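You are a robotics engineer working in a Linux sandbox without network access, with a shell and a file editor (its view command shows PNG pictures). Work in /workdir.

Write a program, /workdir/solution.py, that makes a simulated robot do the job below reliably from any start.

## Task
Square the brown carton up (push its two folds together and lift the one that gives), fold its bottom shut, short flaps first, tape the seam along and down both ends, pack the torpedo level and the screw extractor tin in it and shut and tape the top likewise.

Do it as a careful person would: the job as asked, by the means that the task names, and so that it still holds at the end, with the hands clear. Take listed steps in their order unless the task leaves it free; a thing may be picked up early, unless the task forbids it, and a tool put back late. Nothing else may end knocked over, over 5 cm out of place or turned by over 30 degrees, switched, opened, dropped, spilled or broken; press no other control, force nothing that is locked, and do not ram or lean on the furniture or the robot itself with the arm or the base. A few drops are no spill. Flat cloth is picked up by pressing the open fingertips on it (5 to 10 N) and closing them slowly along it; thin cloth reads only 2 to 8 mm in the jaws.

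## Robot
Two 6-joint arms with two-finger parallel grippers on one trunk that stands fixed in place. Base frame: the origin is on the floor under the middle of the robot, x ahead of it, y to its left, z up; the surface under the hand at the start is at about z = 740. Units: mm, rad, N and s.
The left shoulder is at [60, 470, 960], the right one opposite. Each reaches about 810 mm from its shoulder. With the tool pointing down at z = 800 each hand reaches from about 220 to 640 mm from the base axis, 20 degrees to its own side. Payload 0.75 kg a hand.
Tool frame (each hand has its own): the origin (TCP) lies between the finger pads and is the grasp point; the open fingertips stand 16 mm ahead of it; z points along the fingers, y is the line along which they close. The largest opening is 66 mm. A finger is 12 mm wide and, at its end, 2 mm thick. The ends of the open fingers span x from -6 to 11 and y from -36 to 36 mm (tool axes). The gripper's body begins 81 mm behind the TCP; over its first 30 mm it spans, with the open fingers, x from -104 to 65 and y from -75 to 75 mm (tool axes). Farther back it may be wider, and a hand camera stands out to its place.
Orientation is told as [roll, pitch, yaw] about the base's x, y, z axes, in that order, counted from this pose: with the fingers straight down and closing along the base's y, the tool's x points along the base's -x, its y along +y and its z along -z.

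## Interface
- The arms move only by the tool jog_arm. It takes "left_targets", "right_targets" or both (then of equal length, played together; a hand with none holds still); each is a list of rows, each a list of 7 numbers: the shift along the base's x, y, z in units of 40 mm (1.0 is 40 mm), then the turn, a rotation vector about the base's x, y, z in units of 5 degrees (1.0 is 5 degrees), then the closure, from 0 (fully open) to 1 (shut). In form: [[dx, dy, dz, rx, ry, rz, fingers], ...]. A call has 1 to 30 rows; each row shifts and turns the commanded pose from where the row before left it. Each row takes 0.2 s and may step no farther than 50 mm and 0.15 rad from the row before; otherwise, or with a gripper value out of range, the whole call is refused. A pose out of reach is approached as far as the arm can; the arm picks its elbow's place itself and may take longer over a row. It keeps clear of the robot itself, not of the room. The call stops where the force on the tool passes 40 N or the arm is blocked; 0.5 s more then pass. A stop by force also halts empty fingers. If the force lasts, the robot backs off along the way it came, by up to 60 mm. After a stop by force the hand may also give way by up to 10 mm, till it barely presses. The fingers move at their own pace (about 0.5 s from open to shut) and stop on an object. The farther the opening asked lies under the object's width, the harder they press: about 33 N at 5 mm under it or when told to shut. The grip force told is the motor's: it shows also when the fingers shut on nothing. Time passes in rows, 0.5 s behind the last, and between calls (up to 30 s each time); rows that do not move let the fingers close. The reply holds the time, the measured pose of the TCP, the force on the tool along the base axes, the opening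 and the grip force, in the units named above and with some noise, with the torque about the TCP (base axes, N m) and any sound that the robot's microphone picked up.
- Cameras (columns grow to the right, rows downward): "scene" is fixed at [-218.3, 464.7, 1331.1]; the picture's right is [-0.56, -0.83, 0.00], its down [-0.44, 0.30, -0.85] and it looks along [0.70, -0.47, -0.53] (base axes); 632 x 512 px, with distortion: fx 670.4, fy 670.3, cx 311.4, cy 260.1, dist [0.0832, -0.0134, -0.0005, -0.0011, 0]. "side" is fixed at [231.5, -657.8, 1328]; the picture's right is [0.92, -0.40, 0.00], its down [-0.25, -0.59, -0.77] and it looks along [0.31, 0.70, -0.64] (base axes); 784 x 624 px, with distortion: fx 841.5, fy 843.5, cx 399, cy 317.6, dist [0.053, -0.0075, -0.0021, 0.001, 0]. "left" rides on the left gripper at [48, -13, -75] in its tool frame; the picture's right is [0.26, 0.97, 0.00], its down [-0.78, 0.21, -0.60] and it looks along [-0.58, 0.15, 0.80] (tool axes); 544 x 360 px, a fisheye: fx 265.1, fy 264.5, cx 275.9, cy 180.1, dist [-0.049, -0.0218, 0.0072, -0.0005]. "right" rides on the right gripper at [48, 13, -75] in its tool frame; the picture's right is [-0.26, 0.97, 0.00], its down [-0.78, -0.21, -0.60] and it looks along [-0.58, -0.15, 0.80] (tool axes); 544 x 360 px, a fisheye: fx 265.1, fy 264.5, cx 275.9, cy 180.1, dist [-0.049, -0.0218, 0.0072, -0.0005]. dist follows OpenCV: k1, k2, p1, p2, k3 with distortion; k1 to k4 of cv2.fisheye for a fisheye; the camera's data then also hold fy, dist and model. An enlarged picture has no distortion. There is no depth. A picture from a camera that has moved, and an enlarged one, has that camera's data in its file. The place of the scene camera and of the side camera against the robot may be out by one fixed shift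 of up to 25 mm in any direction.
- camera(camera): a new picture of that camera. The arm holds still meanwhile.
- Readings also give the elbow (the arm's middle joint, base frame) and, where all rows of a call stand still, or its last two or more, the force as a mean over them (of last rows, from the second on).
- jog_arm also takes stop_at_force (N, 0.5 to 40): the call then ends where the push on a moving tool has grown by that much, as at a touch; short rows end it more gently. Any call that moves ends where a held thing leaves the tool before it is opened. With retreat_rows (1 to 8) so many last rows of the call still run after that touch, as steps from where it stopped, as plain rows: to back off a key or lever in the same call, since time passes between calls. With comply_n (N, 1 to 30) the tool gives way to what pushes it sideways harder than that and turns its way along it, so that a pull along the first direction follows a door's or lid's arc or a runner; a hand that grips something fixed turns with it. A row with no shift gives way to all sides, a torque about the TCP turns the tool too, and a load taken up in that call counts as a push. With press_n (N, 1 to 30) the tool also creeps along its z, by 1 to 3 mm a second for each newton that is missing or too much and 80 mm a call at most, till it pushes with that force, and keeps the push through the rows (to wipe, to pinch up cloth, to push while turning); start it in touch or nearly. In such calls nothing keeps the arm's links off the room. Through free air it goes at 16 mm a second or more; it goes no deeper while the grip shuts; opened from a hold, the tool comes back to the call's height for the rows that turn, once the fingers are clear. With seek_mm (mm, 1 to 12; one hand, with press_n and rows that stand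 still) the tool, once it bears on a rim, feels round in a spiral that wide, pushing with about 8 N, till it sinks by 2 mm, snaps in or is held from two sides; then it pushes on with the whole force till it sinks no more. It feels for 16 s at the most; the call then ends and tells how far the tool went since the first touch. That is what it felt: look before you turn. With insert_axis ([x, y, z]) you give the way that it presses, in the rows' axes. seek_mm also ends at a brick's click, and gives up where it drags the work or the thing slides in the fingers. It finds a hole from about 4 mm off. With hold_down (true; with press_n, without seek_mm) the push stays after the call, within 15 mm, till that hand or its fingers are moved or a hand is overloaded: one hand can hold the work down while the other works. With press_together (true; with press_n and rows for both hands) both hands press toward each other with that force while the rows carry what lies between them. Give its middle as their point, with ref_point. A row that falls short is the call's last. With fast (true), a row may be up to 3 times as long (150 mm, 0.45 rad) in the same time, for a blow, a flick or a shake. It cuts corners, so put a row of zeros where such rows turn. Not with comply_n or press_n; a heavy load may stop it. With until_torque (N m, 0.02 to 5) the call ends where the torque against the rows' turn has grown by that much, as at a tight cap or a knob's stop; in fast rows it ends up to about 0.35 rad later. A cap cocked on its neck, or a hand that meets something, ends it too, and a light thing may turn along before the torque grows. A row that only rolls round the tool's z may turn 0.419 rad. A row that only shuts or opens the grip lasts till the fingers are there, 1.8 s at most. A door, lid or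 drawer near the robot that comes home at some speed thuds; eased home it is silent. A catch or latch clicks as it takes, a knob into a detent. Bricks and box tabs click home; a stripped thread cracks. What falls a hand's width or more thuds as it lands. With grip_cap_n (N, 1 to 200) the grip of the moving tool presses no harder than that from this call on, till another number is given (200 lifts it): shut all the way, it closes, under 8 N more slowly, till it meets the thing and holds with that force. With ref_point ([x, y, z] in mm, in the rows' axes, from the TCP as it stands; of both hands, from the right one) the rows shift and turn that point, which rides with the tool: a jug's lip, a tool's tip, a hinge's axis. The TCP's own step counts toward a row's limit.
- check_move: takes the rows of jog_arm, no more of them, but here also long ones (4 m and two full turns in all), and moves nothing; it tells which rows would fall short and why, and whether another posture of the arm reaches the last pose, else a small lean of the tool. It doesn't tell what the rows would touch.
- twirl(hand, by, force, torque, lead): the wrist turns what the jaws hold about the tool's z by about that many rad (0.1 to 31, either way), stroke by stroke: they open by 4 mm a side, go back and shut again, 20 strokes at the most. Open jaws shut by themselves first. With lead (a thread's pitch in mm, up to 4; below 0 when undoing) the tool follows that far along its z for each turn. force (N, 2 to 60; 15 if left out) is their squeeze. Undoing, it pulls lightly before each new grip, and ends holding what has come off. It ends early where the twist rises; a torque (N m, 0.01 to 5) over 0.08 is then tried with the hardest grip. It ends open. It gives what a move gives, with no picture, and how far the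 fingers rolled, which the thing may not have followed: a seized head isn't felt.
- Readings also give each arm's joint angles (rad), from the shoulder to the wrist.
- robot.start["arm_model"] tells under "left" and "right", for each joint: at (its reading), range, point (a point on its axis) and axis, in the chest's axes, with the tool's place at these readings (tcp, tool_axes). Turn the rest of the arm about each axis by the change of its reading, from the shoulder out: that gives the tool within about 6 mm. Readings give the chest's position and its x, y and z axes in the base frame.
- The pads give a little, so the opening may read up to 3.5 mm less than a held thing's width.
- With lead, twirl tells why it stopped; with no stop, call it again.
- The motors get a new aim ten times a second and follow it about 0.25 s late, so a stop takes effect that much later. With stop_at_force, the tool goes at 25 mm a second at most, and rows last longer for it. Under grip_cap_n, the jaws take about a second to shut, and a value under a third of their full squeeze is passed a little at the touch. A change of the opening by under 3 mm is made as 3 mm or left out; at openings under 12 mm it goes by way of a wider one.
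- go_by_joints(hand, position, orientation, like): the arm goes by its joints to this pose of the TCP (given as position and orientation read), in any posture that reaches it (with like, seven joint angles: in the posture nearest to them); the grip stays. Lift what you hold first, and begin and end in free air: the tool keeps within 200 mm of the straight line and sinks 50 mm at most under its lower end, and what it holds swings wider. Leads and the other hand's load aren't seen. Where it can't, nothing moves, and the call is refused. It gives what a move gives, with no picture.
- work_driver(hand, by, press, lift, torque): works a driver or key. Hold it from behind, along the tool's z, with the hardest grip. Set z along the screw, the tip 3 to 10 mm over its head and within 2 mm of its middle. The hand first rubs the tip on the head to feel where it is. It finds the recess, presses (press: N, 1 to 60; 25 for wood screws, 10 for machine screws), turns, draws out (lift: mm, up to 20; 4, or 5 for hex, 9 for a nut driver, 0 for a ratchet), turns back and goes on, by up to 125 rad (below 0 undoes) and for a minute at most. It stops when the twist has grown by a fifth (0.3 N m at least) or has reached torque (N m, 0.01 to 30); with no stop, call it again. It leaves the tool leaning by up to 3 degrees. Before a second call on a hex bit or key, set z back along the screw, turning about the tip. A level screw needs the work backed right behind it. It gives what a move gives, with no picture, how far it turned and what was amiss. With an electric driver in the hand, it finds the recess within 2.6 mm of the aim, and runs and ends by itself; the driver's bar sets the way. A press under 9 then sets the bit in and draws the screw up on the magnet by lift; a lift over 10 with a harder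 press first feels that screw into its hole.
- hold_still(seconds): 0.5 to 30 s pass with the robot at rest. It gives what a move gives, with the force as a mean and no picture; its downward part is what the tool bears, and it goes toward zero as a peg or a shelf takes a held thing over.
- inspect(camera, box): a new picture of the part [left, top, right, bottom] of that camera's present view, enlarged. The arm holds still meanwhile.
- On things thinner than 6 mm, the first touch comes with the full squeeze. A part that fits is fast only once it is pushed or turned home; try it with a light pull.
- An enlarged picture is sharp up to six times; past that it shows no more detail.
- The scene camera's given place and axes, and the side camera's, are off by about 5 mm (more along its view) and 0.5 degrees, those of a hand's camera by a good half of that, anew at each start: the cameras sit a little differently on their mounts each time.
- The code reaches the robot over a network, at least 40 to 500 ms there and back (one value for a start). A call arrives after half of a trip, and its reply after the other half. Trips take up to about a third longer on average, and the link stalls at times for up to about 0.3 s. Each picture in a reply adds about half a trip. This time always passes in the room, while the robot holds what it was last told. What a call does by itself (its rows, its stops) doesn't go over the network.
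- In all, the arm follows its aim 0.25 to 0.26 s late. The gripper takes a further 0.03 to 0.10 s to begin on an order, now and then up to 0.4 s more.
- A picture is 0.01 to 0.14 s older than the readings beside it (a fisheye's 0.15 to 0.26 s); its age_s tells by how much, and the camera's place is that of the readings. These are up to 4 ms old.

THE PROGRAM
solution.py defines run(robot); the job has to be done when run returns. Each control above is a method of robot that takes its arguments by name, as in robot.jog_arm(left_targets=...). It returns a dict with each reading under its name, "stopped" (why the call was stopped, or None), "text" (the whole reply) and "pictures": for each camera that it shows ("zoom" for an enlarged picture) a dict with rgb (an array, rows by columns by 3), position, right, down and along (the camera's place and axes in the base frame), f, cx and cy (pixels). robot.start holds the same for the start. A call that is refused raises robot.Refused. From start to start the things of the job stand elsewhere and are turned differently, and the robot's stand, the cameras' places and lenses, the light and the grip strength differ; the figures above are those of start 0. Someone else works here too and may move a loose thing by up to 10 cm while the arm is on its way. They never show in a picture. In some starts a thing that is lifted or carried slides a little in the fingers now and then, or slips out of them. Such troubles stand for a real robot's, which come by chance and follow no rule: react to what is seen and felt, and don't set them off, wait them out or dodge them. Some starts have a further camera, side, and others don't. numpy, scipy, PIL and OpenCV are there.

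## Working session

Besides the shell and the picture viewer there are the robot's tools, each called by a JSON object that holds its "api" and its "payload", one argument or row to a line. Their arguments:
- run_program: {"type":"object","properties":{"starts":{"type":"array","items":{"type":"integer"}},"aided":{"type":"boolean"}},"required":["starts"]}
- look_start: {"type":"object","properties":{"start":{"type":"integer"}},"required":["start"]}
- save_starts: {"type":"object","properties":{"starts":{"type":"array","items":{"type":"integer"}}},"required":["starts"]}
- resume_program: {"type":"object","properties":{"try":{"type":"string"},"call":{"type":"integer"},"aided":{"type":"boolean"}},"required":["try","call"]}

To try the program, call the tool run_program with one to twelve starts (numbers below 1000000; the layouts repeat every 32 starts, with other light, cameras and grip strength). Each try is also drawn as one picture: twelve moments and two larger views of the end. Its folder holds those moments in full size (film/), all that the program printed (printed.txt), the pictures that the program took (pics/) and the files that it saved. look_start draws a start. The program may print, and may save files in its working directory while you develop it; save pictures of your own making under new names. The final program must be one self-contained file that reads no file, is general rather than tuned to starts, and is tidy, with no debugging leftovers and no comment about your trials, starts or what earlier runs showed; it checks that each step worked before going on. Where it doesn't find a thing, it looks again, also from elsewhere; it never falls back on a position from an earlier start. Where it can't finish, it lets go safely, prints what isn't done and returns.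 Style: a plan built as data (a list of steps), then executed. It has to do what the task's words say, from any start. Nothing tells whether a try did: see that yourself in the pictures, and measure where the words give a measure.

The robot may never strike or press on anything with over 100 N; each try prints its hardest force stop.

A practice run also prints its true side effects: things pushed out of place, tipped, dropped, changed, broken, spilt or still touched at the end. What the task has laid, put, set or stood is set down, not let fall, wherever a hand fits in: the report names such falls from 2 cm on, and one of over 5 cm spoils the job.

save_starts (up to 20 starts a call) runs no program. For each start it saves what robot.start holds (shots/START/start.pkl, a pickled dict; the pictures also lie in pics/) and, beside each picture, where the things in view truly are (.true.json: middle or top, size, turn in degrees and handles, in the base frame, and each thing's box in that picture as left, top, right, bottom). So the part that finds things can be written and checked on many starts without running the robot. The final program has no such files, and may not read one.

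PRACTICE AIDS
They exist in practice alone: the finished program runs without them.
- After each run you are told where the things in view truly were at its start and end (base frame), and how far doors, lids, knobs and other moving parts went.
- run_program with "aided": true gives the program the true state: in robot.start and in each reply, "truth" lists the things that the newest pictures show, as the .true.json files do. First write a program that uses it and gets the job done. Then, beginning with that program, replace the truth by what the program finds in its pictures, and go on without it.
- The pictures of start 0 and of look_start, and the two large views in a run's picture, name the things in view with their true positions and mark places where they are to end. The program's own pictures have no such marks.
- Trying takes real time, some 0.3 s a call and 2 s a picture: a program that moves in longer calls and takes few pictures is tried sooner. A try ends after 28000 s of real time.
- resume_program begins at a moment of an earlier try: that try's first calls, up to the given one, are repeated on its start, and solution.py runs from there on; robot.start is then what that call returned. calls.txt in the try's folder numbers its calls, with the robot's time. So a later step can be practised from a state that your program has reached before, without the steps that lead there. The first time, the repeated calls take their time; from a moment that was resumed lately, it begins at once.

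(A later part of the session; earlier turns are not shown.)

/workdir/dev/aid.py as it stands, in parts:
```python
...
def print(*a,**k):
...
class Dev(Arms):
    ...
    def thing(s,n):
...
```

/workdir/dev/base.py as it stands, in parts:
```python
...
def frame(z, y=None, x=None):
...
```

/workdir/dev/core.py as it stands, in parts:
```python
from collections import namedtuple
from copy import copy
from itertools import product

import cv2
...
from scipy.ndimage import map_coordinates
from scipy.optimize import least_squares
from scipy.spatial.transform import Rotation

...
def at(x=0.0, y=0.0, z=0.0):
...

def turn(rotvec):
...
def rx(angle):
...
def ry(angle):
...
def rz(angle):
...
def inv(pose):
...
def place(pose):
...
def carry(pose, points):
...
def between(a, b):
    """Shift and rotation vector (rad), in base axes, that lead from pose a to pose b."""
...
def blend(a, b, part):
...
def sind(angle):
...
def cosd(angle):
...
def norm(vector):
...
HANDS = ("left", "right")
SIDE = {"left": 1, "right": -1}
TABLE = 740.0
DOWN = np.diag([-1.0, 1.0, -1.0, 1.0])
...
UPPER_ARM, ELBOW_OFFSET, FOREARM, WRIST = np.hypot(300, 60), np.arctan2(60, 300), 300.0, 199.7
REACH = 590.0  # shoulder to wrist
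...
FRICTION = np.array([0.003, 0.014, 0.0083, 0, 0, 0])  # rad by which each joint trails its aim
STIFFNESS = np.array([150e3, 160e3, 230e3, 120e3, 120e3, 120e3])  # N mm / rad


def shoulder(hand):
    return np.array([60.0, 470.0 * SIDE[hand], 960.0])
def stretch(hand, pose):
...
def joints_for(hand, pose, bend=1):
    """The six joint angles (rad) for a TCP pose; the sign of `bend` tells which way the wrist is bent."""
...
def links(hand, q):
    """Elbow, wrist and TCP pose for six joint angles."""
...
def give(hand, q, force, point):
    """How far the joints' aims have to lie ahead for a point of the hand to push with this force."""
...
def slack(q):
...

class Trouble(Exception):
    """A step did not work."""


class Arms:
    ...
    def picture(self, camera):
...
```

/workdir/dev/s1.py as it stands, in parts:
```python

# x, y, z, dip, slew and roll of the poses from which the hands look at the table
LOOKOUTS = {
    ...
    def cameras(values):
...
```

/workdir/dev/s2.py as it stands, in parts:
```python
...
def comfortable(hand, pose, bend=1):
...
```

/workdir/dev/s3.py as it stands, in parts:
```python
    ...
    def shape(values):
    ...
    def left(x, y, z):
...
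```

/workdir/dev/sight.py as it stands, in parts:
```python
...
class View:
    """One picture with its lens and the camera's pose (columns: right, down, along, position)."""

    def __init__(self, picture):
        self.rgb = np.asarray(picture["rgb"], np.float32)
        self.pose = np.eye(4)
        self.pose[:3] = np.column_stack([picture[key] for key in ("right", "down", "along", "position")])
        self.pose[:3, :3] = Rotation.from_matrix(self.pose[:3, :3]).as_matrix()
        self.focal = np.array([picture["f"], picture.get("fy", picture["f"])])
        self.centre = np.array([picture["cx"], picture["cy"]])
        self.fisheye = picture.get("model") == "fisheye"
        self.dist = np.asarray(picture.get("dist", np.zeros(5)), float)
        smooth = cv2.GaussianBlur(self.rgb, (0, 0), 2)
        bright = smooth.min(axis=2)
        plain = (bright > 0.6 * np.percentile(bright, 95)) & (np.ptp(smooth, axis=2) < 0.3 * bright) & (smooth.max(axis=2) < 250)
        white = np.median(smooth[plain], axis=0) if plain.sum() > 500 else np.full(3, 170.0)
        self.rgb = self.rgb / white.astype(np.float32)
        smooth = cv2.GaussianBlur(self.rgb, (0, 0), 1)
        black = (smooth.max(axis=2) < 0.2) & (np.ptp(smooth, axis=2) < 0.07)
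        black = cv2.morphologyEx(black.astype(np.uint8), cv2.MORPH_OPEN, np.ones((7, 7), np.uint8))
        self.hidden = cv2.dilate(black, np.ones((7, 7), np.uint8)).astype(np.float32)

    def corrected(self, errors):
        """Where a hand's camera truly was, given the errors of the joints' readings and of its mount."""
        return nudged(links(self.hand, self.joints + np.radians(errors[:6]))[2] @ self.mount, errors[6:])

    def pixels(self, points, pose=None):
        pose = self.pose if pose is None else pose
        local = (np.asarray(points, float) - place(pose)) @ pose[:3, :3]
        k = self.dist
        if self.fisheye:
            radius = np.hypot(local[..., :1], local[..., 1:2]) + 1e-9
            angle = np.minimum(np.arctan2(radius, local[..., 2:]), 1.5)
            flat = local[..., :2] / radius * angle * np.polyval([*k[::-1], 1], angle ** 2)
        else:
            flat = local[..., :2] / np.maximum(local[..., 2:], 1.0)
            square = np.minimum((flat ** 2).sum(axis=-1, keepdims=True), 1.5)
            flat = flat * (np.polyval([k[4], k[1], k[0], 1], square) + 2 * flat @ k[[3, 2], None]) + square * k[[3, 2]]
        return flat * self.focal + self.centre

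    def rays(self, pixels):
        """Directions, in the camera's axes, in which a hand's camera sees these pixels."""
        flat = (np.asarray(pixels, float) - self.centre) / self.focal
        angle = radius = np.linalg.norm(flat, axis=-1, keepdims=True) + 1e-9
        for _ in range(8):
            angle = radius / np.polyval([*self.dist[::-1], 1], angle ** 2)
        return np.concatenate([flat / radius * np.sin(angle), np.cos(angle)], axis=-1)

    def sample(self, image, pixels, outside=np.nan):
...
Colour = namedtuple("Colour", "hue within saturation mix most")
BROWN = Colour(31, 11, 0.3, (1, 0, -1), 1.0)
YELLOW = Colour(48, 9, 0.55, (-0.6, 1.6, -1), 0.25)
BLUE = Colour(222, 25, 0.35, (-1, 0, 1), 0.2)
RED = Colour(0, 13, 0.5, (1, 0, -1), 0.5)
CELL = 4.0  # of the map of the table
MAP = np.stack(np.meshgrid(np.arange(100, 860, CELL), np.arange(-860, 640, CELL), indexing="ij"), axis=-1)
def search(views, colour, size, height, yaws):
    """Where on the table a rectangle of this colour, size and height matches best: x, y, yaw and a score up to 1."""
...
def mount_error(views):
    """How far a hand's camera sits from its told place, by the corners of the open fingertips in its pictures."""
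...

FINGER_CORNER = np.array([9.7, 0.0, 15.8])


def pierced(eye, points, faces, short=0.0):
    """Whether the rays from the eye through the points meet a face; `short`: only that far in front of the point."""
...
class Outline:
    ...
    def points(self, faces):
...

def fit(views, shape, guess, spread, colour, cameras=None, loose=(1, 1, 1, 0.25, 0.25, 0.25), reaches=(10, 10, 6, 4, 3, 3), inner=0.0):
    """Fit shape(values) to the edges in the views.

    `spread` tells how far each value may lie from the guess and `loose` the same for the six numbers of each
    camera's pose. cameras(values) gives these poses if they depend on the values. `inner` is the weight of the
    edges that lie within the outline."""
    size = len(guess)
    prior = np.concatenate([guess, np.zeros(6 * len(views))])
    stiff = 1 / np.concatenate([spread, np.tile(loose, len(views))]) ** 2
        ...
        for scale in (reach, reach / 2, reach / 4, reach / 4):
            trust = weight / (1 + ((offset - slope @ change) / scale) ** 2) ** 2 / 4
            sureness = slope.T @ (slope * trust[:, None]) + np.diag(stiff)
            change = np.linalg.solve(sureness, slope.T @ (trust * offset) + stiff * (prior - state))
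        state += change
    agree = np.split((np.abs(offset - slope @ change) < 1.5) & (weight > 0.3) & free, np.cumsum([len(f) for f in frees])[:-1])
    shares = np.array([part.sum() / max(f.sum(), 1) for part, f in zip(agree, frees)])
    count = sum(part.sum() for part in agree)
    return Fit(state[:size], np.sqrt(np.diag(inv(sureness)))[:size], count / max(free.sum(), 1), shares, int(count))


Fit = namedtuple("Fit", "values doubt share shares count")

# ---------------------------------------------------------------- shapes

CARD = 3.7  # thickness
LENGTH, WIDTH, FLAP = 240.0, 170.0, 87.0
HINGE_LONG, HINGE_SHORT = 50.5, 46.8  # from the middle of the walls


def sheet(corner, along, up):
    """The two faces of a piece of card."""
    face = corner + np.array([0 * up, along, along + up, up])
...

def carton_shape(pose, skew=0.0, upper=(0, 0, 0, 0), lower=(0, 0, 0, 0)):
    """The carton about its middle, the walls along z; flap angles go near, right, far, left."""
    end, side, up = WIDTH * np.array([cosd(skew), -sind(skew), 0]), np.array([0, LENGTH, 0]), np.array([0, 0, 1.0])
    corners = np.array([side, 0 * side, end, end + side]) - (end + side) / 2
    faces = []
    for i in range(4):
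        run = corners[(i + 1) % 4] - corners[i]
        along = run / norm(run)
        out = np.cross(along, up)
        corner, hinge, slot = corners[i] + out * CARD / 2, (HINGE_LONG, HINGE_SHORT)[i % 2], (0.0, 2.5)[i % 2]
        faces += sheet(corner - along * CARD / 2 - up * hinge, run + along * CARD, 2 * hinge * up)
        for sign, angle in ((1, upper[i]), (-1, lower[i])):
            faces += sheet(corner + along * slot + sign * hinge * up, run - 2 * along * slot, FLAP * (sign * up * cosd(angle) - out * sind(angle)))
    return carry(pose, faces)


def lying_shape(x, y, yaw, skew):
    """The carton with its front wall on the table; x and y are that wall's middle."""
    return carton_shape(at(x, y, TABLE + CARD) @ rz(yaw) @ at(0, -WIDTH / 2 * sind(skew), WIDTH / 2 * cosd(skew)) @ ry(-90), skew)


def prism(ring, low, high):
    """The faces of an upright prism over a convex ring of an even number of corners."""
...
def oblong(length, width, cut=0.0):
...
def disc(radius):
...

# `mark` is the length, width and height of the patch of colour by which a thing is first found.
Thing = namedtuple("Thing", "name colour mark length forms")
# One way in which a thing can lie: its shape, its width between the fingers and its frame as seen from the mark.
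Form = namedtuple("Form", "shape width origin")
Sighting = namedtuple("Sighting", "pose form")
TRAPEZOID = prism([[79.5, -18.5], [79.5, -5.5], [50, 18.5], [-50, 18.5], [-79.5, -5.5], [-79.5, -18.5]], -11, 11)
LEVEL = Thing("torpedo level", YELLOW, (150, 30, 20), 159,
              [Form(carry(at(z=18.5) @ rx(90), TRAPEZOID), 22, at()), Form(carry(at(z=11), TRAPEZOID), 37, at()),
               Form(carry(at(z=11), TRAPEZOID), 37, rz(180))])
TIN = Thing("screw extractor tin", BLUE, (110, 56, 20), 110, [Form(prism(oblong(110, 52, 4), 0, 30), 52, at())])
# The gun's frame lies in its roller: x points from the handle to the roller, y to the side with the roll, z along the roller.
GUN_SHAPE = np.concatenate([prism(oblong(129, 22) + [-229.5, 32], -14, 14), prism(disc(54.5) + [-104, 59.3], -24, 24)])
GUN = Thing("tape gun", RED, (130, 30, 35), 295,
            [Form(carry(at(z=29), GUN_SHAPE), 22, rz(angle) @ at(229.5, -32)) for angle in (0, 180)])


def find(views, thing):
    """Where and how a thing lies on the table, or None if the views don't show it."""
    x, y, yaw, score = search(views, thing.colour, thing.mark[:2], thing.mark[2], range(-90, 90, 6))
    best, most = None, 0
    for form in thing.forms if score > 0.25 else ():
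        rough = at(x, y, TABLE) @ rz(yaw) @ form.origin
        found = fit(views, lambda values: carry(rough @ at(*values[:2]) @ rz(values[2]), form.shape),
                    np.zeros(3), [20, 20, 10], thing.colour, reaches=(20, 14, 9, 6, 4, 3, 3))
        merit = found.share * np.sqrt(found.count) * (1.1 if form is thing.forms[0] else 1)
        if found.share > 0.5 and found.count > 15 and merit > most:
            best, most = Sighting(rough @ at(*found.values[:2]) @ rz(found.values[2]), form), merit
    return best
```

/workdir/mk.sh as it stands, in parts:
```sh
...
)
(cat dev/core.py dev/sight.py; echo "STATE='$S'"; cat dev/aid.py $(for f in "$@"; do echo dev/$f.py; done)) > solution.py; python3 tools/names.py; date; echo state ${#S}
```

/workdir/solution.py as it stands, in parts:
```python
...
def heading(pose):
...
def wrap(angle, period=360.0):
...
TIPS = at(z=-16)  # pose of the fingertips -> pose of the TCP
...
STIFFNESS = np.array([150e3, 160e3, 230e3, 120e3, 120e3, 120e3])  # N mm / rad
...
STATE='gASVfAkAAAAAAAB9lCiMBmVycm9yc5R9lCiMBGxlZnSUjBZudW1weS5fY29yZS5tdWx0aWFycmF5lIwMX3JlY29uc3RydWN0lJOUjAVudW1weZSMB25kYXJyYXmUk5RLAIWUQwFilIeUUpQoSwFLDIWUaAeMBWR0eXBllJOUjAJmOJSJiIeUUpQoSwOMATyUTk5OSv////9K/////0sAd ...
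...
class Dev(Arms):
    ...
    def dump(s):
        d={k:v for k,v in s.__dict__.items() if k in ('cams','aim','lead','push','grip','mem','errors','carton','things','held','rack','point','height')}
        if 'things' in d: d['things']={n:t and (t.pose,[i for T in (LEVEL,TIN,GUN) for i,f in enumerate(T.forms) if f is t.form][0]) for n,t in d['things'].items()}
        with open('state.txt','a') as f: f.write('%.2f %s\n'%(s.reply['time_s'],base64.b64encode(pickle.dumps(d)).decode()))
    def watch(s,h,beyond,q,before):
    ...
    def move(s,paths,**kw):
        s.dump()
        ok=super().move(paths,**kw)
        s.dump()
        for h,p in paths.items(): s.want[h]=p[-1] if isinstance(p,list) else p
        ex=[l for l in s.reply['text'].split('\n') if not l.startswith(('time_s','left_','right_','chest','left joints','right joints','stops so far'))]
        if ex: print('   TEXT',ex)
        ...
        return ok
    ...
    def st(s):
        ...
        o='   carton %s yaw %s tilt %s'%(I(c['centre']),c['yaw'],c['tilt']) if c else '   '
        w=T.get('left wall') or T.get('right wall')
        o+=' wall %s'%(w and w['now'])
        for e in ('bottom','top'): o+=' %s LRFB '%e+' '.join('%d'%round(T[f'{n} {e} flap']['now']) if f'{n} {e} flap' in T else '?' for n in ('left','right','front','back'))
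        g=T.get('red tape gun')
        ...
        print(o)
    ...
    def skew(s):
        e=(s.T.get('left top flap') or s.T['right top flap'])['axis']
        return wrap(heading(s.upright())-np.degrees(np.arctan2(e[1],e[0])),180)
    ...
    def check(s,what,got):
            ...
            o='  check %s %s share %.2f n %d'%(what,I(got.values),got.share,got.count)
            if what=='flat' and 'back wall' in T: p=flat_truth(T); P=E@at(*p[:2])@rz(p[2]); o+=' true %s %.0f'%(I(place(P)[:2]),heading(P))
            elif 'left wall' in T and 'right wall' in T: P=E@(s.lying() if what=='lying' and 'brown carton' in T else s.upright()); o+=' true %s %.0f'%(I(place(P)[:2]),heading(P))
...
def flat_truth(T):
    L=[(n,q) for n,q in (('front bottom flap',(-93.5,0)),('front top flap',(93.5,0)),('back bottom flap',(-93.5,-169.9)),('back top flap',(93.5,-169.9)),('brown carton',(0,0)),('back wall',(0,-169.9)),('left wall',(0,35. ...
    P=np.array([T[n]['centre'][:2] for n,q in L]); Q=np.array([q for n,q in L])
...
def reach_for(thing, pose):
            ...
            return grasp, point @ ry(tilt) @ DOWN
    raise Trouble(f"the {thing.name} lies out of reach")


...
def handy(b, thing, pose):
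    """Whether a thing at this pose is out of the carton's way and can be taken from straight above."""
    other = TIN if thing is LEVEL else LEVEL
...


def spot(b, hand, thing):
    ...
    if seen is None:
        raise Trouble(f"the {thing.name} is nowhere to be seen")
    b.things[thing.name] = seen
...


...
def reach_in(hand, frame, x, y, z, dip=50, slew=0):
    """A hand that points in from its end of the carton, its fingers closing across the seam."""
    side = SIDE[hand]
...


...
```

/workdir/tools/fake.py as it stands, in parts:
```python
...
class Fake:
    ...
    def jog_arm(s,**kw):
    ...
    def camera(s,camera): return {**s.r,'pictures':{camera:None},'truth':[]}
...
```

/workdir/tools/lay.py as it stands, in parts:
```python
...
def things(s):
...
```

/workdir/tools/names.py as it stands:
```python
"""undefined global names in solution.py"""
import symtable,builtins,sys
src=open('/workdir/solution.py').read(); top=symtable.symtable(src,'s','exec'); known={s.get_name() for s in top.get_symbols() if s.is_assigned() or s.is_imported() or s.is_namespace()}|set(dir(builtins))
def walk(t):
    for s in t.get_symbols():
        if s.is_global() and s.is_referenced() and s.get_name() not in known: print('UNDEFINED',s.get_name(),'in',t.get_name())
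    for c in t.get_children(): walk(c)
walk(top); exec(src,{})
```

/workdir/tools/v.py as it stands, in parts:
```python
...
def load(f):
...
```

View /workdir/view/a.png

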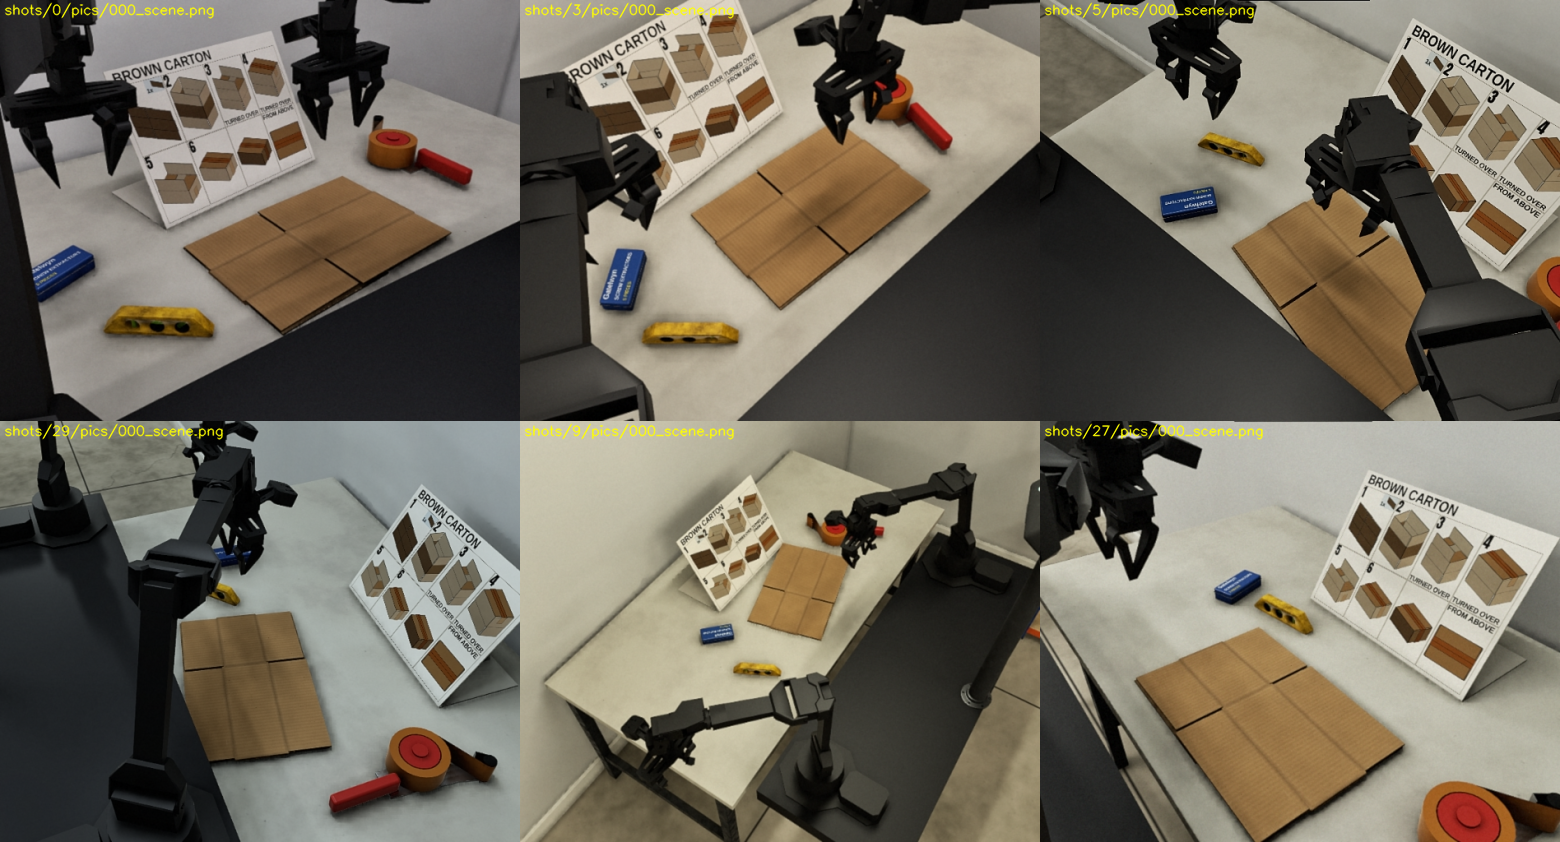

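```bash
cd /workdir && mkdir -p src && python3 - <<'EOF'
core=open('dev/core.py').read()
head=core[:core.index('class Trouble')]
head=head.replace('''from collections import namedtuple
from copy import copy
from itertools import product
''','''"""Erects the brown carton, packs the torpedo level and the screw extractor tin in it and tapes it shut.

The job is the list PLAN at the end of this file. Everything is found with the two hand cameras.
"""
from collections import Counter, namedtuple
from contextlib import suppress
from copy import copy
from itertools import product
''').replace('from scipy.optimize import least_squares\n','')
head=head.replace('''STIFFNESS = np.array([150e3, 160e3, 230e3, 120e3, 120e3, 120e3])  # N mm / rad
''','''STIFFNESS = np.array([150e3, 160e3, 230e3, 120e3, 120e3, 120e3])  # N mm / rad
RAISED = np.radians([0, -4, 82])  # the first three joints of an arm that has room to turn its wrist
HOME = {hand: at(380, SIDE[hand] * 330, 1040) @ DOWN for hand in HANDS}
''')
open('src/a_arms.py','w').write(head+'''def comfortable(hand, pose):
    q = joints_for(hand, pose)
    return stretch(hand, pose) < REACH - 4 and slack(q) > 0.15 and q[4] > 0.25


def closure(width):
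    return 1 - min(width, 66) / 66


class Trouble(Exception):
    """Something did not work."""


def require(condition, trouble):
    if not condition:
        raise Trouble(trouble)


class Arms:
    """Moves the hands along paths and makes up for the friction and the give of the soft joints."""

    def __init__(self, robot):
        self.robot = robot
        self.reply = robot.start
        self.heard = Counter()
        self.errors = {hand: np.zeros(12) for hand in HANDS}  # of the six joints' readings and of the camera's mount
        self.aim = {hand: self.pose(hand) for hand in HANDS}
        self.lead = {hand: np.zeros(6) for hand in HANDS}  # of the joints' aims, against friction
        self.push = {hand: np.zeros(3) for hand in HANDS}
        self.point = {hand: np.zeros(3) for hand in HANDS}  # that pushes, in the tool's axes
        self.grip = {hand: 0.0 for hand in HANDS}

    def joints(self, hand):
        return np.delete(self.reply[hand + "_joint angles"], 2)

    def pose(self, hand):
        pose = turn(Rotation.from_euler("xyz", self.reply[hand + "_orientation"]).as_rotvec()) @ DOWN
        pose[:3, 3] = self.reply[hand + "_position"]
        q = self.joints(hand)
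        return links(hand, q + np.radians(self.errors[hand][:6]))[2] @ inv(links(hand, q)[2]) @ pose

    def width(self, hand):
        return self.reply[hand + "_width"]

    def rows(self, hand, beats):
        """The rows of jog_arm for a list of (pose, closure, force)."""
        bend, zero = self.joints(hand)[4], np.radians(self.errors[hand][:6])

        def command(q):
            return links(hand, q + self.lead[hand] + give(hand, q, self.push[hand], self.point[hand]))[2]

        q = joints_for(hand, self.aim[hand], bend) - zero
        sent, rows = command(q), []
        for pose, self.grip[hand], self.push[hand] in beats:
            beyond = max(0.0, stretch(hand, pose) - REACH)
            self.aim[hand] = at(*(shoulder(hand) - carry(pose, [0, 0, -WRIST])) * beyond / (beyond + REACH)) @ pose
            before, q = q, joints_for(hand, self.aim[hand], bend) - zero
            self.lead[hand] = np.clip(self.lead[hand] + 5 * (q - before), -FRICTION, FRICTION)
            target = command(q)
            shift, rotvec = between(sent, target)
            part = min(1.0, 49 / max(norm(shift), 1e-6), 0.147 / max(norm(rotvec), 1e-6))
            sent = blend(sent, target, part)
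            rows.append([float(v) for v in (*shift * part / 40, *np.degrees(rotvec * part) / 5, self.grip[hand])])
        return rows

    def jog(self, beats):
        try:
            self.reply = self.robot.jog_arm(**{hand + "_targets": self.rows(hand, part) for hand, part in beats.items()})
            stopped = self.reply["stopped"]
            self.heard.update(self.reply["text"].partition("heard: ")[2].split("\\n")[0].split(", "))
        except self.robot.Refused as refusal:
            stopped = f"a move was refused ({refusal})"
        for hand in beats:
            if stopped or f"{hand} hand out of reach" in self.reply["text"]:
                self.aim[hand], self.lead[hand], self.push[hand] = self.pose(hand), np.zeros(6), np.zeros(3)
        require(not stopped, stopped)

    def move(self, paths, step=25.0, grip=None, push=None, touch=False, rest=0):
        """Play equally long lists of poses, one list a hand, with `step` mm a row at most and `rest` still rows.

        `grip` and `push` give, by hand, the closure and the force to end with. With `touch` the hands end against
        something and keep their aims; in free air the next move starts from where they have got to."""
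        paths = {hand: [self.aim[hand], *(path if isinstance(path, list) else [path])] for hand, path in paths.items()}
        spans = [[between(a, b) for a, b in zip(path, path[1:])] for path in paths.values()]
        counts = [int(np.ceil(max(max(norm(shift) / step, norm(rotvec) / min(0.115, step / 150), 0.1) for shift, rotvec in legs)))
                  for legs in zip(*spans)]
        total, beats = sum(counts), {}
        for hand, path in paths.items():
            poses = [blend(a, b, (k + 1) / count) for a, b, count in zip(path, path[1:], counts) for k in range(count)]
            more_grip = (grip or {}).get(hand, self.grip[hand]) - self.grip[hand]
            more_push = (push or {}).get(hand, np.zeros(3)) - self.push[hand]
            beats[hand] = [(pose, self.grip[hand] + more_grip * min(1, k / total), self.push[hand] + more_push * min(1, k / min(4, total + rest)))
                           for k, pose in enumerate(poses + path[-1:] * rest, 1)]
        for first in range(0, total + rest, 30):
            self.jog({hand: part[first:first + 30] for hand, part in beats.items()})
        for hand in paths:
            if not touch and not self.push[hand].any():
                self.aim[hand] = self.pose(hand)

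    def press(self, forces):
        """Push with these forces where the hands are."""
        self.move({hand: self.aim[hand] for hand in forces}, push=forces, rest=2)

    def fingers(self, hand, width, touch=False):
        self.move({hand: self.aim[hand]}, grip={hand: closure(width)}, touch=touch, rest=2)

    def settle(self, targets, within=2.5):
        """Creep the hands onto their targets in free air."""
        for _ in range(2):
            off = {hand: pose for hand, pose in targets.items() if norm(place(self.pose(hand)) - place(pose)) > within}
            if off:
                self.move(off, step=10)

    def swing(self, targets, grip=None):
        """Go to the targets with the joints turning evenly."""
        ends = {hand: [joints_for(hand, pose, self.joints(hand)[4]) for pose in (self.aim[hand], target)] for hand, target in targets.items()}
        for count in range(1, 200):
            paths = {hand: [links(hand, q)[2] for q in np.linspace(*pair, count + 1)] for hand, pair in ends.items()}
            legs = [between(a, b) for path in paths.values() for a, b in zip(path, path[1:])]
            if all(norm(shift) < 38 and norm(rotvec) < 0.11 for shift, rotvec in legs):
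                break
        self.move({hand: path[1:] for hand, path in paths.items()}, step=40, grip=grip, rest=1)

    def travel(self, hand, target, grip=None, high=False):
        """Swing to the target, by way of the raised arm if told so or if the wrist has far to turn."""
        wrists = [joints_for(hand, pose, self.joints(hand)[4])[3:] for pose in (self.aim[hand], target)]
        if high or abs(wrists[0][0] - wrists[1][0]) > 1:
            for wrist in wrists:
                self.swing({hand: links(hand, np.r_[RAISED, wrist])[2]})
        self.swing({hand: target}, grip)

    def view(self, hand):
        self.reply = self.robot.camera(camera=hand)
        view = View(self.reply["pictures"][hand], hand, self.joints(hand))
        view.pose = view.corrected(self.errors[hand])
        return view

    def views(self):
        return [self.view(hand) for hand in HANDS]
''')
s=open('dev/sight.py').read()
s=s[:s.index('# x, y, z, dip, slew and roll of the poses')]
s=s.replace('''    """One picture with its lens and the camera's pose (columns: right, down, along, position)."""

    def __init__(self, picture):
        self.rgb = np.asarray(picture["rgb"], np.float32)
''','''    """One picture of a hand's fisheye camera, with the camera's pose (columns: right, down, along, position)."""

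    def __init__(self, picture, hand, joints):
        self.hand, self.joints = hand, joints
        self.rgb = np.asarray(picture["rgb"], np.float32)
''').replace('''        self.focal = np.array([picture["f"], picture.get("fy", picture["f"])])
''','''        self.mount = inv(links(hand, joints)[2]) @ self.pose
        self.focal = np.array([picture["f"], picture["fy"]])
''').replace('''        self.fisheye = picture.get("model") == "fisheye"
        self.dist = np.asarray(picture.get("dist", np.zeros(5)), float)
''','''        self.dist = np.asarray(picture["dist"], float)
''')
a=s.index('        k = self.dist\n'); b=s.index('    def rays(')
s=s[:a]+'''        radius = np.hypot(local[..., :1], local[..., 1:2]) + 1e-9
        angle = np.minimum(np.arctan2(radius, local[..., 2:]), 1.5)
        return local[..., :2] / radius * angle * np.polyval([*self.dist[::-1], 1], angle ** 2) * self.focal + self.centre

'''+s[b:]
s=s.replace('"""Where a hand\'s camera truly was,','"""Where the camera truly was,').replace("in which a hand's camera sees these pixels","in which the camera sees these pixels")
s=s.replace('''

FINGER_CORNER = np.array([9.7, 0.0, 15.8])
''','').replace('''CELL = 4.0''','''ORANGE = Colour(28, 12, 0.7, (0.3, 0.7, -1), 0.4)
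FINGER_CORNER = np.array([9.7, 0.0, 15.8])
CELL = 4.0''')
s=s.replace('''

Fit = namedtuple("Fit", "values doubt share shares count")
''','''

def merit(found):
    return found.share * np.sqrt(found.count)

''').replace('''def fit(views,''','''# `share` is the part of the outline that agrees with the pictures, `shares` the same by view, `count` its number of points.
Fit = namedtuple("Fit", "values share shares count")


def fit(views,''').replace("np.sqrt(np.diag(inv(sureness)))[:size], ","").replace("reaches=(10, 10, 6, 4, 3, 3)","reaches=(20, 14, 9, 6, 4, 3, 3)")
s=s[:s.index('# `mark` is the length')]
s=s.replace('''def lying_shape(x, y, yaw, skew):
    """The carton with its front wall on the table; x and y are that wall's middle."""
    return carton_shape(at(x, y, TABLE + CARD) @ rz(yaw) @ at(0, -WIDTH / 2 * sind(skew), WIDTH / 2 * cosd(skew)) @ ry(-90), skew)
''','''def placed_carton(height, x, y, yaw, skew, *flaps):
    """The carton on the table: upright about x and y, or lying with the middle of its front wall there."""
    spot = at(x, y, TABLE) @ rz(yaw)
    if height == LYING:
        return carton_shape(spot @ at(0, -WIDTH / 2 * sind(skew), CARD + WIDTH / 2 * cosd(skew)) @ ry(-90), skew, UP, UP)
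    return carton_shape(spot @ at(z=height - HINGE_SHORT), skew, flaps, SHUT if height == ON_BOTTOM else UP)
''').replace("def carton_shape(pose, skew=0.0, upper=(0, 0, 0, 0), lower=(0, 0, 0, 0)):","def carton_shape(pose, skew, upper, lower):")
s=s.replace('''HINGE_LONG, HINGE_SHORT = 50.5, 46.8  # from the middle of the walls
''','''HINGE_LONG, HINGE_SHORT = 50.5, 46.8  # from the middle of the walls
LYING, ON_FLAPS, ON_BOTTOM = 0.0, 183.0, 100.0  # how the carton stands, by the height of its upper short flaps' hinges
FLAT = 88.0  # skew of the flat carton
UP, SHORT_DOWN, SHUT = (0, 0, 0, 0), (0, 90, 0, 74), (90, 90, 90, 90)  # angles of the near, right, far and left flap
''').replace('''"""The carton about its middle, the walls along z; flap angles go near, right, far, left."""''','''"""The carton about its middle, the walls along z."""''')
s+='''# `mark` is the length, width and height of the patch of colour by which a thing is first found.
Thing = namedtuple("Thing", "name hand colour mark length forms")
# One way in which a thing can lie: its shape, its width between the fingers and its frame as seen from the mark.
Form = namedtuple("Form", "shape width origin")
Sighting = namedtuple("Sighting", "pose form")
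TRAPEZOID = prism([[79.5, -18.5], [79.5, -5.5], [50, 18.5], [-50, 18.5], [-79.5, -5.5], [-79.5, -18.5]], -11, 11)
LEVEL = Thing("torpedo level", "left", YELLOW, (150, 30, 20), 159,
              [Form(carry(at(z=18.5) @ rx(90), TRAPEZOID), 22, at()), Form(carry(at(z=11), TRAPEZOID), 37, at()),
               Form(carry(at(z=11), TRAPEZOID), 37, rz(180))])
TIN = Thing("screw extractor tin", "left", BLUE, (110, 56, 20), 110, [Form(prism(oblong(110, 52, 4), 0, 30), 52, at())])
# The gun's frame lies in its roller: x points from the handle to the roller, y to the side with the roll, z along the roller.
ROLLER, ROLL = disc(12), disc(54.5) + [-104, 59.3]
GUN_SHAPE = np.concatenate([prism(oblong(129, 22) + [-229.5, 32], -14, 14), prism(ROLL, -24, 24)])
TAPE_SHAPE = prism(np.where(((ROLLER - ROLL) * disc(1)).sum(axis=1, keepdims=True) > 0, ROLLER, ROLL), -24, 24)
GUN = Thing("tape gun", "right", RED, (130, 30, 35), 295,
            [Form(carry(at(z=29), GUN_SHAPE), 22, rz(angle) @ at(229.5, -32)) for angle in (0, 180)])


def refine(views, thing, rough):
    """A sighting fitted to the views, and that fit."""
    def pose(values):
        return rough.pose @ at(*values[:2]) @ rz(values[2])

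    found = fit(views, lambda values: carry(pose(values), rough.form.shape), np.zeros(3), [20, 20, 10], thing.colour)
    return Sighting(pose(found.values), rough.form), found


def find(views, thing):
    """Where and how a thing lies on the table, or None if the views don't show it."""
    x, y, yaw, score = search(views, thing.colour, thing.mark[:2], thing.mark[2], range(-90, 90, 6))
    best, most = None, 0
    for form in thing.forms if score > 0.25 else ():
        sighting, found = refine(views, thing, Sighting(at(x, y, TABLE) @ rz(yaw) @ form.origin, form))
        worth = merit(found) * (1.1 if form is thing.forms[0] else 1)
        if found.share > 0.5 and found.count > 15 and worth > most:
            best, most = sighting, worth
    return best


def rummage(views, shape, guess):
    """The guess (x, y, yaw and more) moved to where the most corners of the shape look brown."""
    corners = shape([0, 0, 0, *guess[3:]]).reshape(-1, 3)
    corners += 0.08 * (corners.mean(axis=0) - corners)
    spots = np.array(list(product(np.arange(-135, 136, 15) + guess[0], np.arange(-135, 136, 15) + guess[1], [0])))
    yaws, masks = np.arange(-48, 49, 8) + guess[2], [view.mask(BROWN) for view in views]
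    scores = np.array([sum(view.sample(mask, view.pixels(carry(rz(yaw), corners) + spots[:, None]), 0.0).sum(axis=1)
                           for view, mask in zip(views, masks)) for yaw in yaws])
    turned, spot = np.unravel_index(scores.argmax(), scores.shape)
    return [*spots[spot, :2], yaws[turned], *guess[3:]]
'''
open('src/b_sight.py','w').write(s)
EOF
grep -h "^cal" $(find runs -name log.txt) | tail; grep -h "check flat\|check lying\|check standing" $(find runs -name log.txt) | cut -c1-120 | sort -u | tail -20; python3 - <<'EOF'
import pickle
d=pickle.load(open('/workdir/shots/19/start.pkl','rb')); print([k for k in d]); print(repr(d['text'][:1500])); print({k:v for k,v in d['pictures']['left'].items() if k!='rgb'})
EOF
```

```text
cal 0.6596167087554932 [ 420. -163.    3.] [ 424.83 -163.91    0.06    0.78    0.25   -0.16   -2.93   -1.15   -3.97   -1.65   -0.07    1.81   -0.08   -0.23   -0.06   -0.15   -0.3    -0.07    0.39   -0.84    2.7     0.91    1.67   -2.7
cal 0.6598674654960632 [ 420. -163.    3.] [ 424.54 -164.46    0.05] 0.8850916295195641 0.7142857142857143
cal 0.7180671691894531 [ 348. -147.    0.] [ 361.45 -139.34   -0.97] 0.9146110056925996 0.8055555555555556
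cal 0.7188053131103516 [ 348. -147.    0.] [ 361.18 -139.18   -0.93   -0.01   -0.39    0.49   -1.22   -1.31   -0.17    1.43   -1.27    1.17   -0.15   -0.15   -0.14   -0.94   -0.56    0.28    2.41   -1.26   -2.78   -1.58   -0.38   -4.95
  check flat (362 -140 -1) share 0.98 n 92 true (361 -139) -1
  check flat (362 -140 -1) share 0.98 n 93 true (361 -139) -1
  check flat (362 -140 -1) share 0.99 n 95 true (361 -139) -1
  check flat (405 -85 0) share 0.97 n 93 true (404 -85) -0
  check flat (408 -22 0) share 0.98 n 94 true (406 -22) 1
  check lying (412 -26 1 6) share 0.20 n 48 true (408 -23) -1
  check lying (415 -89 -2 10) share 0.89 n 226 true (414 -90) -2
  check lying (423 -46 -2 18) share 0.19 n 49 true (409 38) -1
  check standing (363 0 -2 -2 2 2 0 1 0 0 0 0) share 0.81 n 184 true (363 0) -2
  check standing (363 0 -2 -2 2 2 0 1 0 0 0 0) share 0.83 n 190 true (363 0) -2
  check standing (363 1 -2 -2 0 1 0 1 0 0 0 0) share 0.84 n 183 true (363 0) -2
  check standing (381 -118 62 3 -7 97 7 99 0 0 0 0) share 0.09 n 21 true (408 -108) -1
  check standing (381 -9 1 3 88 90 87 90 0 1 0 1) share 0.80 n 125 true (382 -9) 1
  check standing (382 -7 1 2 87 90 90 90 0 1 0 0) share 0.82 n 119 true (383 -9) 0
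  check standing (383 -114 60 -1 0 103 0 79 0 -1 0 0) share 0.83 n 203 true (383 -115) 60
  check standing (384 -113 61 -1 0 110 0 83 1 -1 0 0) share 0.82 n 214 true (384 -114) 61
  check standing (387 -107 62 -4 0 90 -1 46 0 0 0 0) share 0.80 n 185 true (387 -108) 62
  check standing (390 -126 55 0 1 93 0 95 0 0 0 0) share 0.11 n 27 true (412 5) -3
  check standing (399 -111 61 2 85 85 86 81 0 0 0 0) share 0.70 n 151 true (395 -110) 61
['stopped', 'text', 'time_s', 'left_position', 'left_orientation', 'left_force', 'left_moment', 'left_width', 'left_grasp_force', 'left_joint angles', 'left_elbow', 'right_position', 'right_orientation', 'right_force', 'right_moment', 'right_width', 'right_grasp_force', 'right_joint angles', 'right_elbow', 'chest position', 'chest axes', 'pictures', 'arm_model']
'time_s: 0.0\nleft_position: [271.0, 104.7, 1066.8]\nleft_orientation: [0.013, 0.005, -0.002]\nleft_force: [0.3, 0.9, 0.1]\nleft_moment: [-0.07, 0.0, 0.01]\nleft_width: 66.1\nleft_grasp_force: 0.0\nleft_joint angles: [1.047, 0.227, 0.0, 1.25, 0.0, 1.679, 1.045]\nleft_elbow: [123.0, 361.1, 1239.1]\nright_position: [319.8, -152.8, 1047.7]\nright_orientation: [-0.01, 0.007, 0.002]\nright_force: [1.0, 0.2, 0.3]\nright_moment: [0.0, 0.03, 0.0]\nright_width: 66.1\nright_grasp_force: 0.1\nright_joint angles: [0.885, 0.182, 0.0, 1.379, 0.0, 1.595, 0.883]\nright_elbow: [131.1, -383.0, 1244.0]\nchest position: [0.0, 0.0, 960.2]\nchest axes: [[1.0, -0.0002, 0.0], [0.0002, 1.0, 0.0], [0.0, 0.0, 1.0]]'
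{'position': array([ 222.7,   91.2, 1143. ]), 'right': array([-0.2549,  0.9668,  0.0135]), 'down': array([0.7796, 0.1972, 0.5944]), 'along': array([ 0.572 ,  0.1621, -0.8041]), 'f': 265.1, 'cx': 275.9, 'cy': 180.1, 'fy': 264.5, 'dist': array([-0.049 , -0.0218,  0.0072, -0.0005]), 'model': 'fisheye', 'age_s': 0.206}Traceback (most recent call last):
  File "<stdin>", line 161, in <module>
ValueError: substring not found
```

```bash
cd /workdir && python3 - <<'EOF'
s=open('dev/sight.py').read()
s=s.replace('''    """One picture with its lens and the camera's pose (columns: right, down, along, position)."""

    def __init__(self, picture):
        self.rgb = np.asarray(picture["rgb"], np.float32)
''','''    """One picture of a hand's fisheye camera, with the camera's pose (columns: right, down, along, position)."""

    def __init__(self, picture, hand, joints):
        self.hand, self.joints = hand, joints
        self.rgb = np.asarray(picture["rgb"], np.float32)
''').replace('''        self.focal = np.array([picture["f"], picture.get("fy", picture["f"])])
''','''        self.mount = inv(links(hand, joints)[2]) @ self.pose
        self.focal = np.array([picture["f"], picture["fy"]])
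''').replace('''        self.fisheye = picture.get("model") == "fisheye"
        self.dist = np.asarray(picture.get("dist", np.zeros(5)), float)
''','''        self.dist = np.asarray(picture["dist"], float)
''')
a=s.index('        k = self.dist\n'); b=s.index('    def rays(')
s=s[:a]+'''        radius = np.hypot(local[..., :1], local[..., 1:2]) + 1e-9
        angle = np.minimum(np.arctan2(radius, local[..., 2:]), 1.5)
        return local[..., :2] / radius * angle * np.polyval([*self.dist[::-1], 1], angle ** 2) * self.focal + self.centre

'''+s[b:]
s=s.replace('"""Where a hand\'s camera truly was,','"""Where the camera truly was,').replace("in which a hand's camera sees these pixels","in which the camera sees these pixels")
s=s.replace('''

FINGER_CORNER = np.array([9.7, 0.0, 15.8])
''','').replace('''CELL = 4.0''','''ORANGE = Colour(28, 12, 0.7, (0.3, 0.7, -1), 0.4)
FINGER_CORNER = np.array([9.7, 0.0, 15.8])
CELL = 4.0''')
s=s.replace('''

Fit = namedtuple("Fit", "values doubt share shares count")
''','''

def merit(found):
    return found.share * np.sqrt(found.count)

''').replace('''def fit(views,''','''# `share` is the part of the outline that agrees with the pictures, `shares` the same by view, `count` its number of points.
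Fit = namedtuple("Fit", "values share shares count")


def fit(views,''').replace("np.sqrt(np.diag(inv(sureness)))[:size], ","").replace("reaches=(10, 10, 6, 4, 3, 3)","reaches=(20, 14, 9, 6, 4, 3, 3)")
s=s[:s.index('# `mark` is the length')]
s=s.replace('''def lying_shape(x, y, yaw, skew):
    """The carton with its front wall on the table; x and y are that wall's middle."""
    return carton_shape(at(x, y, TABLE + CARD) @ rz(yaw) @ at(0, -WIDTH / 2 * sind(skew), WIDTH / 2 * cosd(skew)) @ ry(-90), skew)
''','''def placed_carton(height, x, y, yaw, skew, *flaps):
    """The carton on the table: upright about x and y, or lying with the middle of its front wall there."""
    spot = at(x, y, TABLE) @ rz(yaw)
    if height == LYING:
        return carton_shape(spot @ at(0, -WIDTH / 2 * sind(skew), CARD + WIDTH / 2 * cosd(skew)) @ ry(-90), skew, UP, UP)
    return carton_shape(spot @ at(z=height - HINGE_SHORT), skew, flaps, SHUT if height == ON_BOTTOM else UP)
''').replace("def carton_shape(pose, skew=0.0, upper=(0, 0, 0, 0), lower=(0, 0, 0, 0)):","def carton_shape(pose, skew, upper, lower):")
s=s.replace('''HINGE_LONG, HINGE_SHORT = 50.5, 46.8  # from the middle of the walls
''','''HINGE_LONG, HINGE_SHORT = 50.5, 46.8  # from the middle of the walls
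LYING, ON_FLAPS, ON_BOTTOM = 0.0, 183.0, 100.0  # how the carton stands, by the height of its upper short flaps' hinges
FLAT = 88.0  # skew of the flat carton
UP, SHORT_DOWN, SHUT = (0, 0, 0, 0), (0, 90, 0, 74), (90, 90, 90, 90)  # angles of the near, right, far and left flap
''').replace('''"""The carton about its middle, the walls along z; flap angles go near, right, far, left."""''','''"""The carton about its middle, the walls along z."""''')
s+='''# `mark` is the length, width and height of the patch of colour by which a thing is first found.
Thing = namedtuple("Thing", "name hand colour mark length forms")
# One way in which a thing can lie: its shape, its width between the fingers and its frame as seen from the mark.
Form = namedtuple("Form", "shape width origin")
Sighting = namedtuple("Sighting", "pose form")
TRAPEZOID = prism([[79.5, -18.5], [79.5, -5.5], [50, 18.5], [-50, 18.5], [-79.5, -5.5], [-79.5, -18.5]], -11, 11)
LEVEL = Thing("torpedo level", "left", YELLOW, (150, 30, 20), 159,
              [Form(carry(at(z=18.5) @ rx(90), TRAPEZOID), 22, at()), Form(carry(at(z=11), TRAPEZOID), 37, at()),
               Form(carry(at(z=11), TRAPEZOID), 37, rz(180))])
TIN = Thing("screw extractor tin", "left", BLUE, (110, 56, 20), 110, [Form(prism(oblong(110, 52, 4), 0, 30), 52, at())])
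# The gun's frame lies in its roller: x points from the handle to the roller, y to the side with the roll, z along the roller.
ROLLER, ROLL = disc(12), disc(54.5) + [-104, 59.3]
GUN_SHAPE = np.concatenate([prism(oblong(129, 22) + [-229.5, 32], -14, 14), prism(ROLL, -24, 24)])
TAPE_SHAPE = prism(np.where(((ROLLER - ROLL) * disc(1)).sum(axis=1, keepdims=True) > 0, ROLLER, ROLL), -24, 24)
GUN = Thing("tape gun", "right", RED, (130, 30, 35), 295,
            [Form(carry(at(z=29), GUN_SHAPE), 22, rz(angle) @ at(229.5, -32)) for angle in (0, 180)])


def refine(views, thing, rough):
    """A sighting fitted to the views, and that fit."""
    def pose(values):
        return rough.pose @ at(*values[:2]) @ rz(values[2])

    found = fit(views, lambda values: carry(pose(values), rough.form.shape), np.zeros(3), [20, 20, 10], thing.colour)
    return Sighting(pose(found.values), rough.form), found


def find(views, thing):
    """Where and how a thing lies on the table, or None if the views don't show it."""
    x, y, yaw, score = search(views, thing.colour, thing.mark[:2], thing.mark[2], range(-90, 90, 6))
    best, most = None, 0
    for form in thing.forms if score > 0.25 else ():
        sighting, found = refine(views, thing, Sighting(at(x, y, TABLE) @ rz(yaw) @ form.origin, form))
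        worth = merit(found) * (1.1 if form is thing.forms[0] else 1)
        if found.share > 0.5 and found.count > 15 and worth > most:
            best, most = sighting, worth
    return best


def rummage(views, shape, guess):
    """The guess (x, y, yaw and more) moved to where the most corners of the shape look brown."""
    corners = shape([0, 0, 0, *guess[3:]]).reshape(-1, 3)
    corners += 0.08 * (corners.mean(axis=0) - corners)
    spots = np.array(list(product(np.arange(-135, 136, 15) + guess[0], np.arange(-135, 136, 15) + guess[1], [0])))
    yaws, masks = np.arange(-48, 49, 8) + guess[2], [view.mask(BROWN) for view in views]
    scores = np.array([sum(view.sample(mask, view.pixels(carry(rz(yaw), corners) + spots[:, None]), 0.0).sum(axis=1)
                           for view, mask in zip(views, masks)) for yaw in yaws])
    turned, spot = np.unravel_index(scores.argmax(), scores.shape)
    return [*spots[spot, :2], yaws[turned], *guess[3:]]
'''
open('src/b_sight.py','w').write(s)
EOF
cat > src/c_things.py <<'EOF'


# ---------------------------------------------------------------- the scene

# x, y, z, dip, slew and roll of the poses from which the hands look at the table
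LOOKOUTS = {
    "left": [(360, 90, 940, 60, 30, -50), (420, 130, 910, 100, 0, -90), (470, 330, 920, 40, 20, -90),
             (340, 40, 1000, 50, -40, -20), (440, 10, 980, 20, 0, 50), (350, 240, 940, 20, -20, 60), (420, 260, 1000, 90, 0, 0)],
    "right": [(360, -170, 980, 80, 20, -30), (420, -150, 910, 40, 0, -50), (400, -270, 900, 100, -40, 80),
              (320, -250, 920, 50, -10, 60), (360, -440, 980, 20, 20, -60), (360, -450, 970, 30, -20, -90), (460, -520, 980, 90, 0, 0)],
}
SEARCH_PLACES = {"left": [(400, 330), (440, 170), (300, 120), (520, 380), (300, 460)],
                 "right": [(420, -540), (380, -400), (480, -640), (300, -620), (330, -330)]}
Load = namedtuple("Load", "thing taken_at")


def close_to(pose, other, shift, angle):
    return norm(place(pose) - place(other)) < shift and abs(wrap(heading(pose) - heading(other), 180)) < angle


class Job(Arms):
    """The arms, with what is known of the carton and of the loose things."""

    def __init__(self, robot):
        super().__init__(robot)
        self.carton, self.height, self.skew, self.flaps = None, LYING, FLAT, UP
        self.things = {}  # the last sighting of each
        self.load = {hand: None for hand in HANDS}
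        self.gun_place = None  # where the tape gun lay at first

    def rim(self):
        return self.carton @ at(z=self.height)

    def holds(self, hand):
        return self.load[hand] is not None and self.width(hand) > 12

    def see_carton(self, views):
        """Bring what is known of the carton up to date. Tells whether the views show it."""
        def shape(values):
            return placed_carton(self.height, *values)

        def fitted(guess):
            return fit(views, shape, guess, [20, 20, 6, 8 if self.height == LYING else 3, 10, 10, 10, 10], BROWN, inner=0.3)

        here = [*place(self.carton)[:2], heading(self.carton)]
        found = fitted([*here, self.skew, *self.flaps])
        if found.share < 0.6:
            if self.height == LYING:
                forms = [(skew, *UP) for skew in (FLAT, 60, 30, 0)]
            else:
                forms = [(0, *flaps) for flaps in (UP, SHORT_DOWN, (50, 90, 0, 74), (50, 90, 50, 74), SHUT)]
            found = max([found] + [fitted(rummage(views, shape, [*here, *form])) for form in forms], key=merit)
        if found.share < 0.45:
            return False
        self.carton, self.skew, self.flaps = at(*found.values[:2], TABLE) @ rz(found.values[2]), found.values[3], found.values[4:]
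        return True

    def look(self, targets):
        """Find the carton from the poses that targets() gives for its place, and again if it stood elsewhere."""
        for _ in range(3):
            before = self.carton
            self.swing(targets(), grip={hand: 0 for hand in targets()})
            require(self.see_carton([self.view(hand) for hand in targets()]), "the carton is not to be seen")
            if close_to(self.carton, before, 35, 15):
                return

    def spot(self, thing):
        """Look for a thing from where its hand is, then from elsewhere. Tells whether it lies where it was thought to."""
        hand, before = thing.hand, self.things.get(thing.name)
        seen, elsewhere = find([self.view(hand)], thing), list(SEARCH_PLACES[hand])
        while seen is None and elsewhere:
            self.rise(hand, 1040)
            self.travel(hand, at(*elsewhere.pop(0), 1040) @ DOWN, grip={hand: 0})
            seen = find([self.view(hand)], thing)
        require(seen is not None, f"the {thing.name} is nowhere to be seen")
        self.things[thing.name] = seen
        return before is not None and len(elsewhere) == len(SEARCH_PLACES[hand]) and close_to(seen.pose, before.pose, 15, 12)

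    def rise(self, hand, height):
        if self.aim[hand][2, 3] < height - 5:
            self.move({hand: at(z=height - self.aim[hand][2, 3]) @ self.aim[hand]})


def lookout(hand, x, y, z, dip, slew, roll):
    return at(x, y, z) @ rz(SIDE[hand] * slew) @ rx(SIDE[hand] * (dip - 90)) @ rz(roll) @ DOWN


def survey(job):
    """Find the flat carton and, with it as a target, the errors of both arms; then find the loose things."""
    views = []
    for i in range(len(LOOKOUTS["left"])):
        job.swing({hand: lookout(hand, *LOOKOUTS[hand][i]) for hand in HANDS})
        views += job.views()
    x, y, yaw, _ = search(views, BROWN, (274, 410), 10, range(-48, 49, 3))
    guess = [*carry(at(x, y) @ rz(yaw), [0, WIDTH / 2, 0])[:2], yaw]
    for hand in HANDS:
        guess += [*np.zeros(6), *mount_error([view for view in views if view.hand == hand]), 0, 0, 0]

    def cameras(values):
        return [view.corrected(values[3:].reshape(2, 12)[HANDS.index(view.hand)]) for view in views]

    found = fit(views, lambda values: placed_carton(LYING, *values[:3], FLAT), guess,
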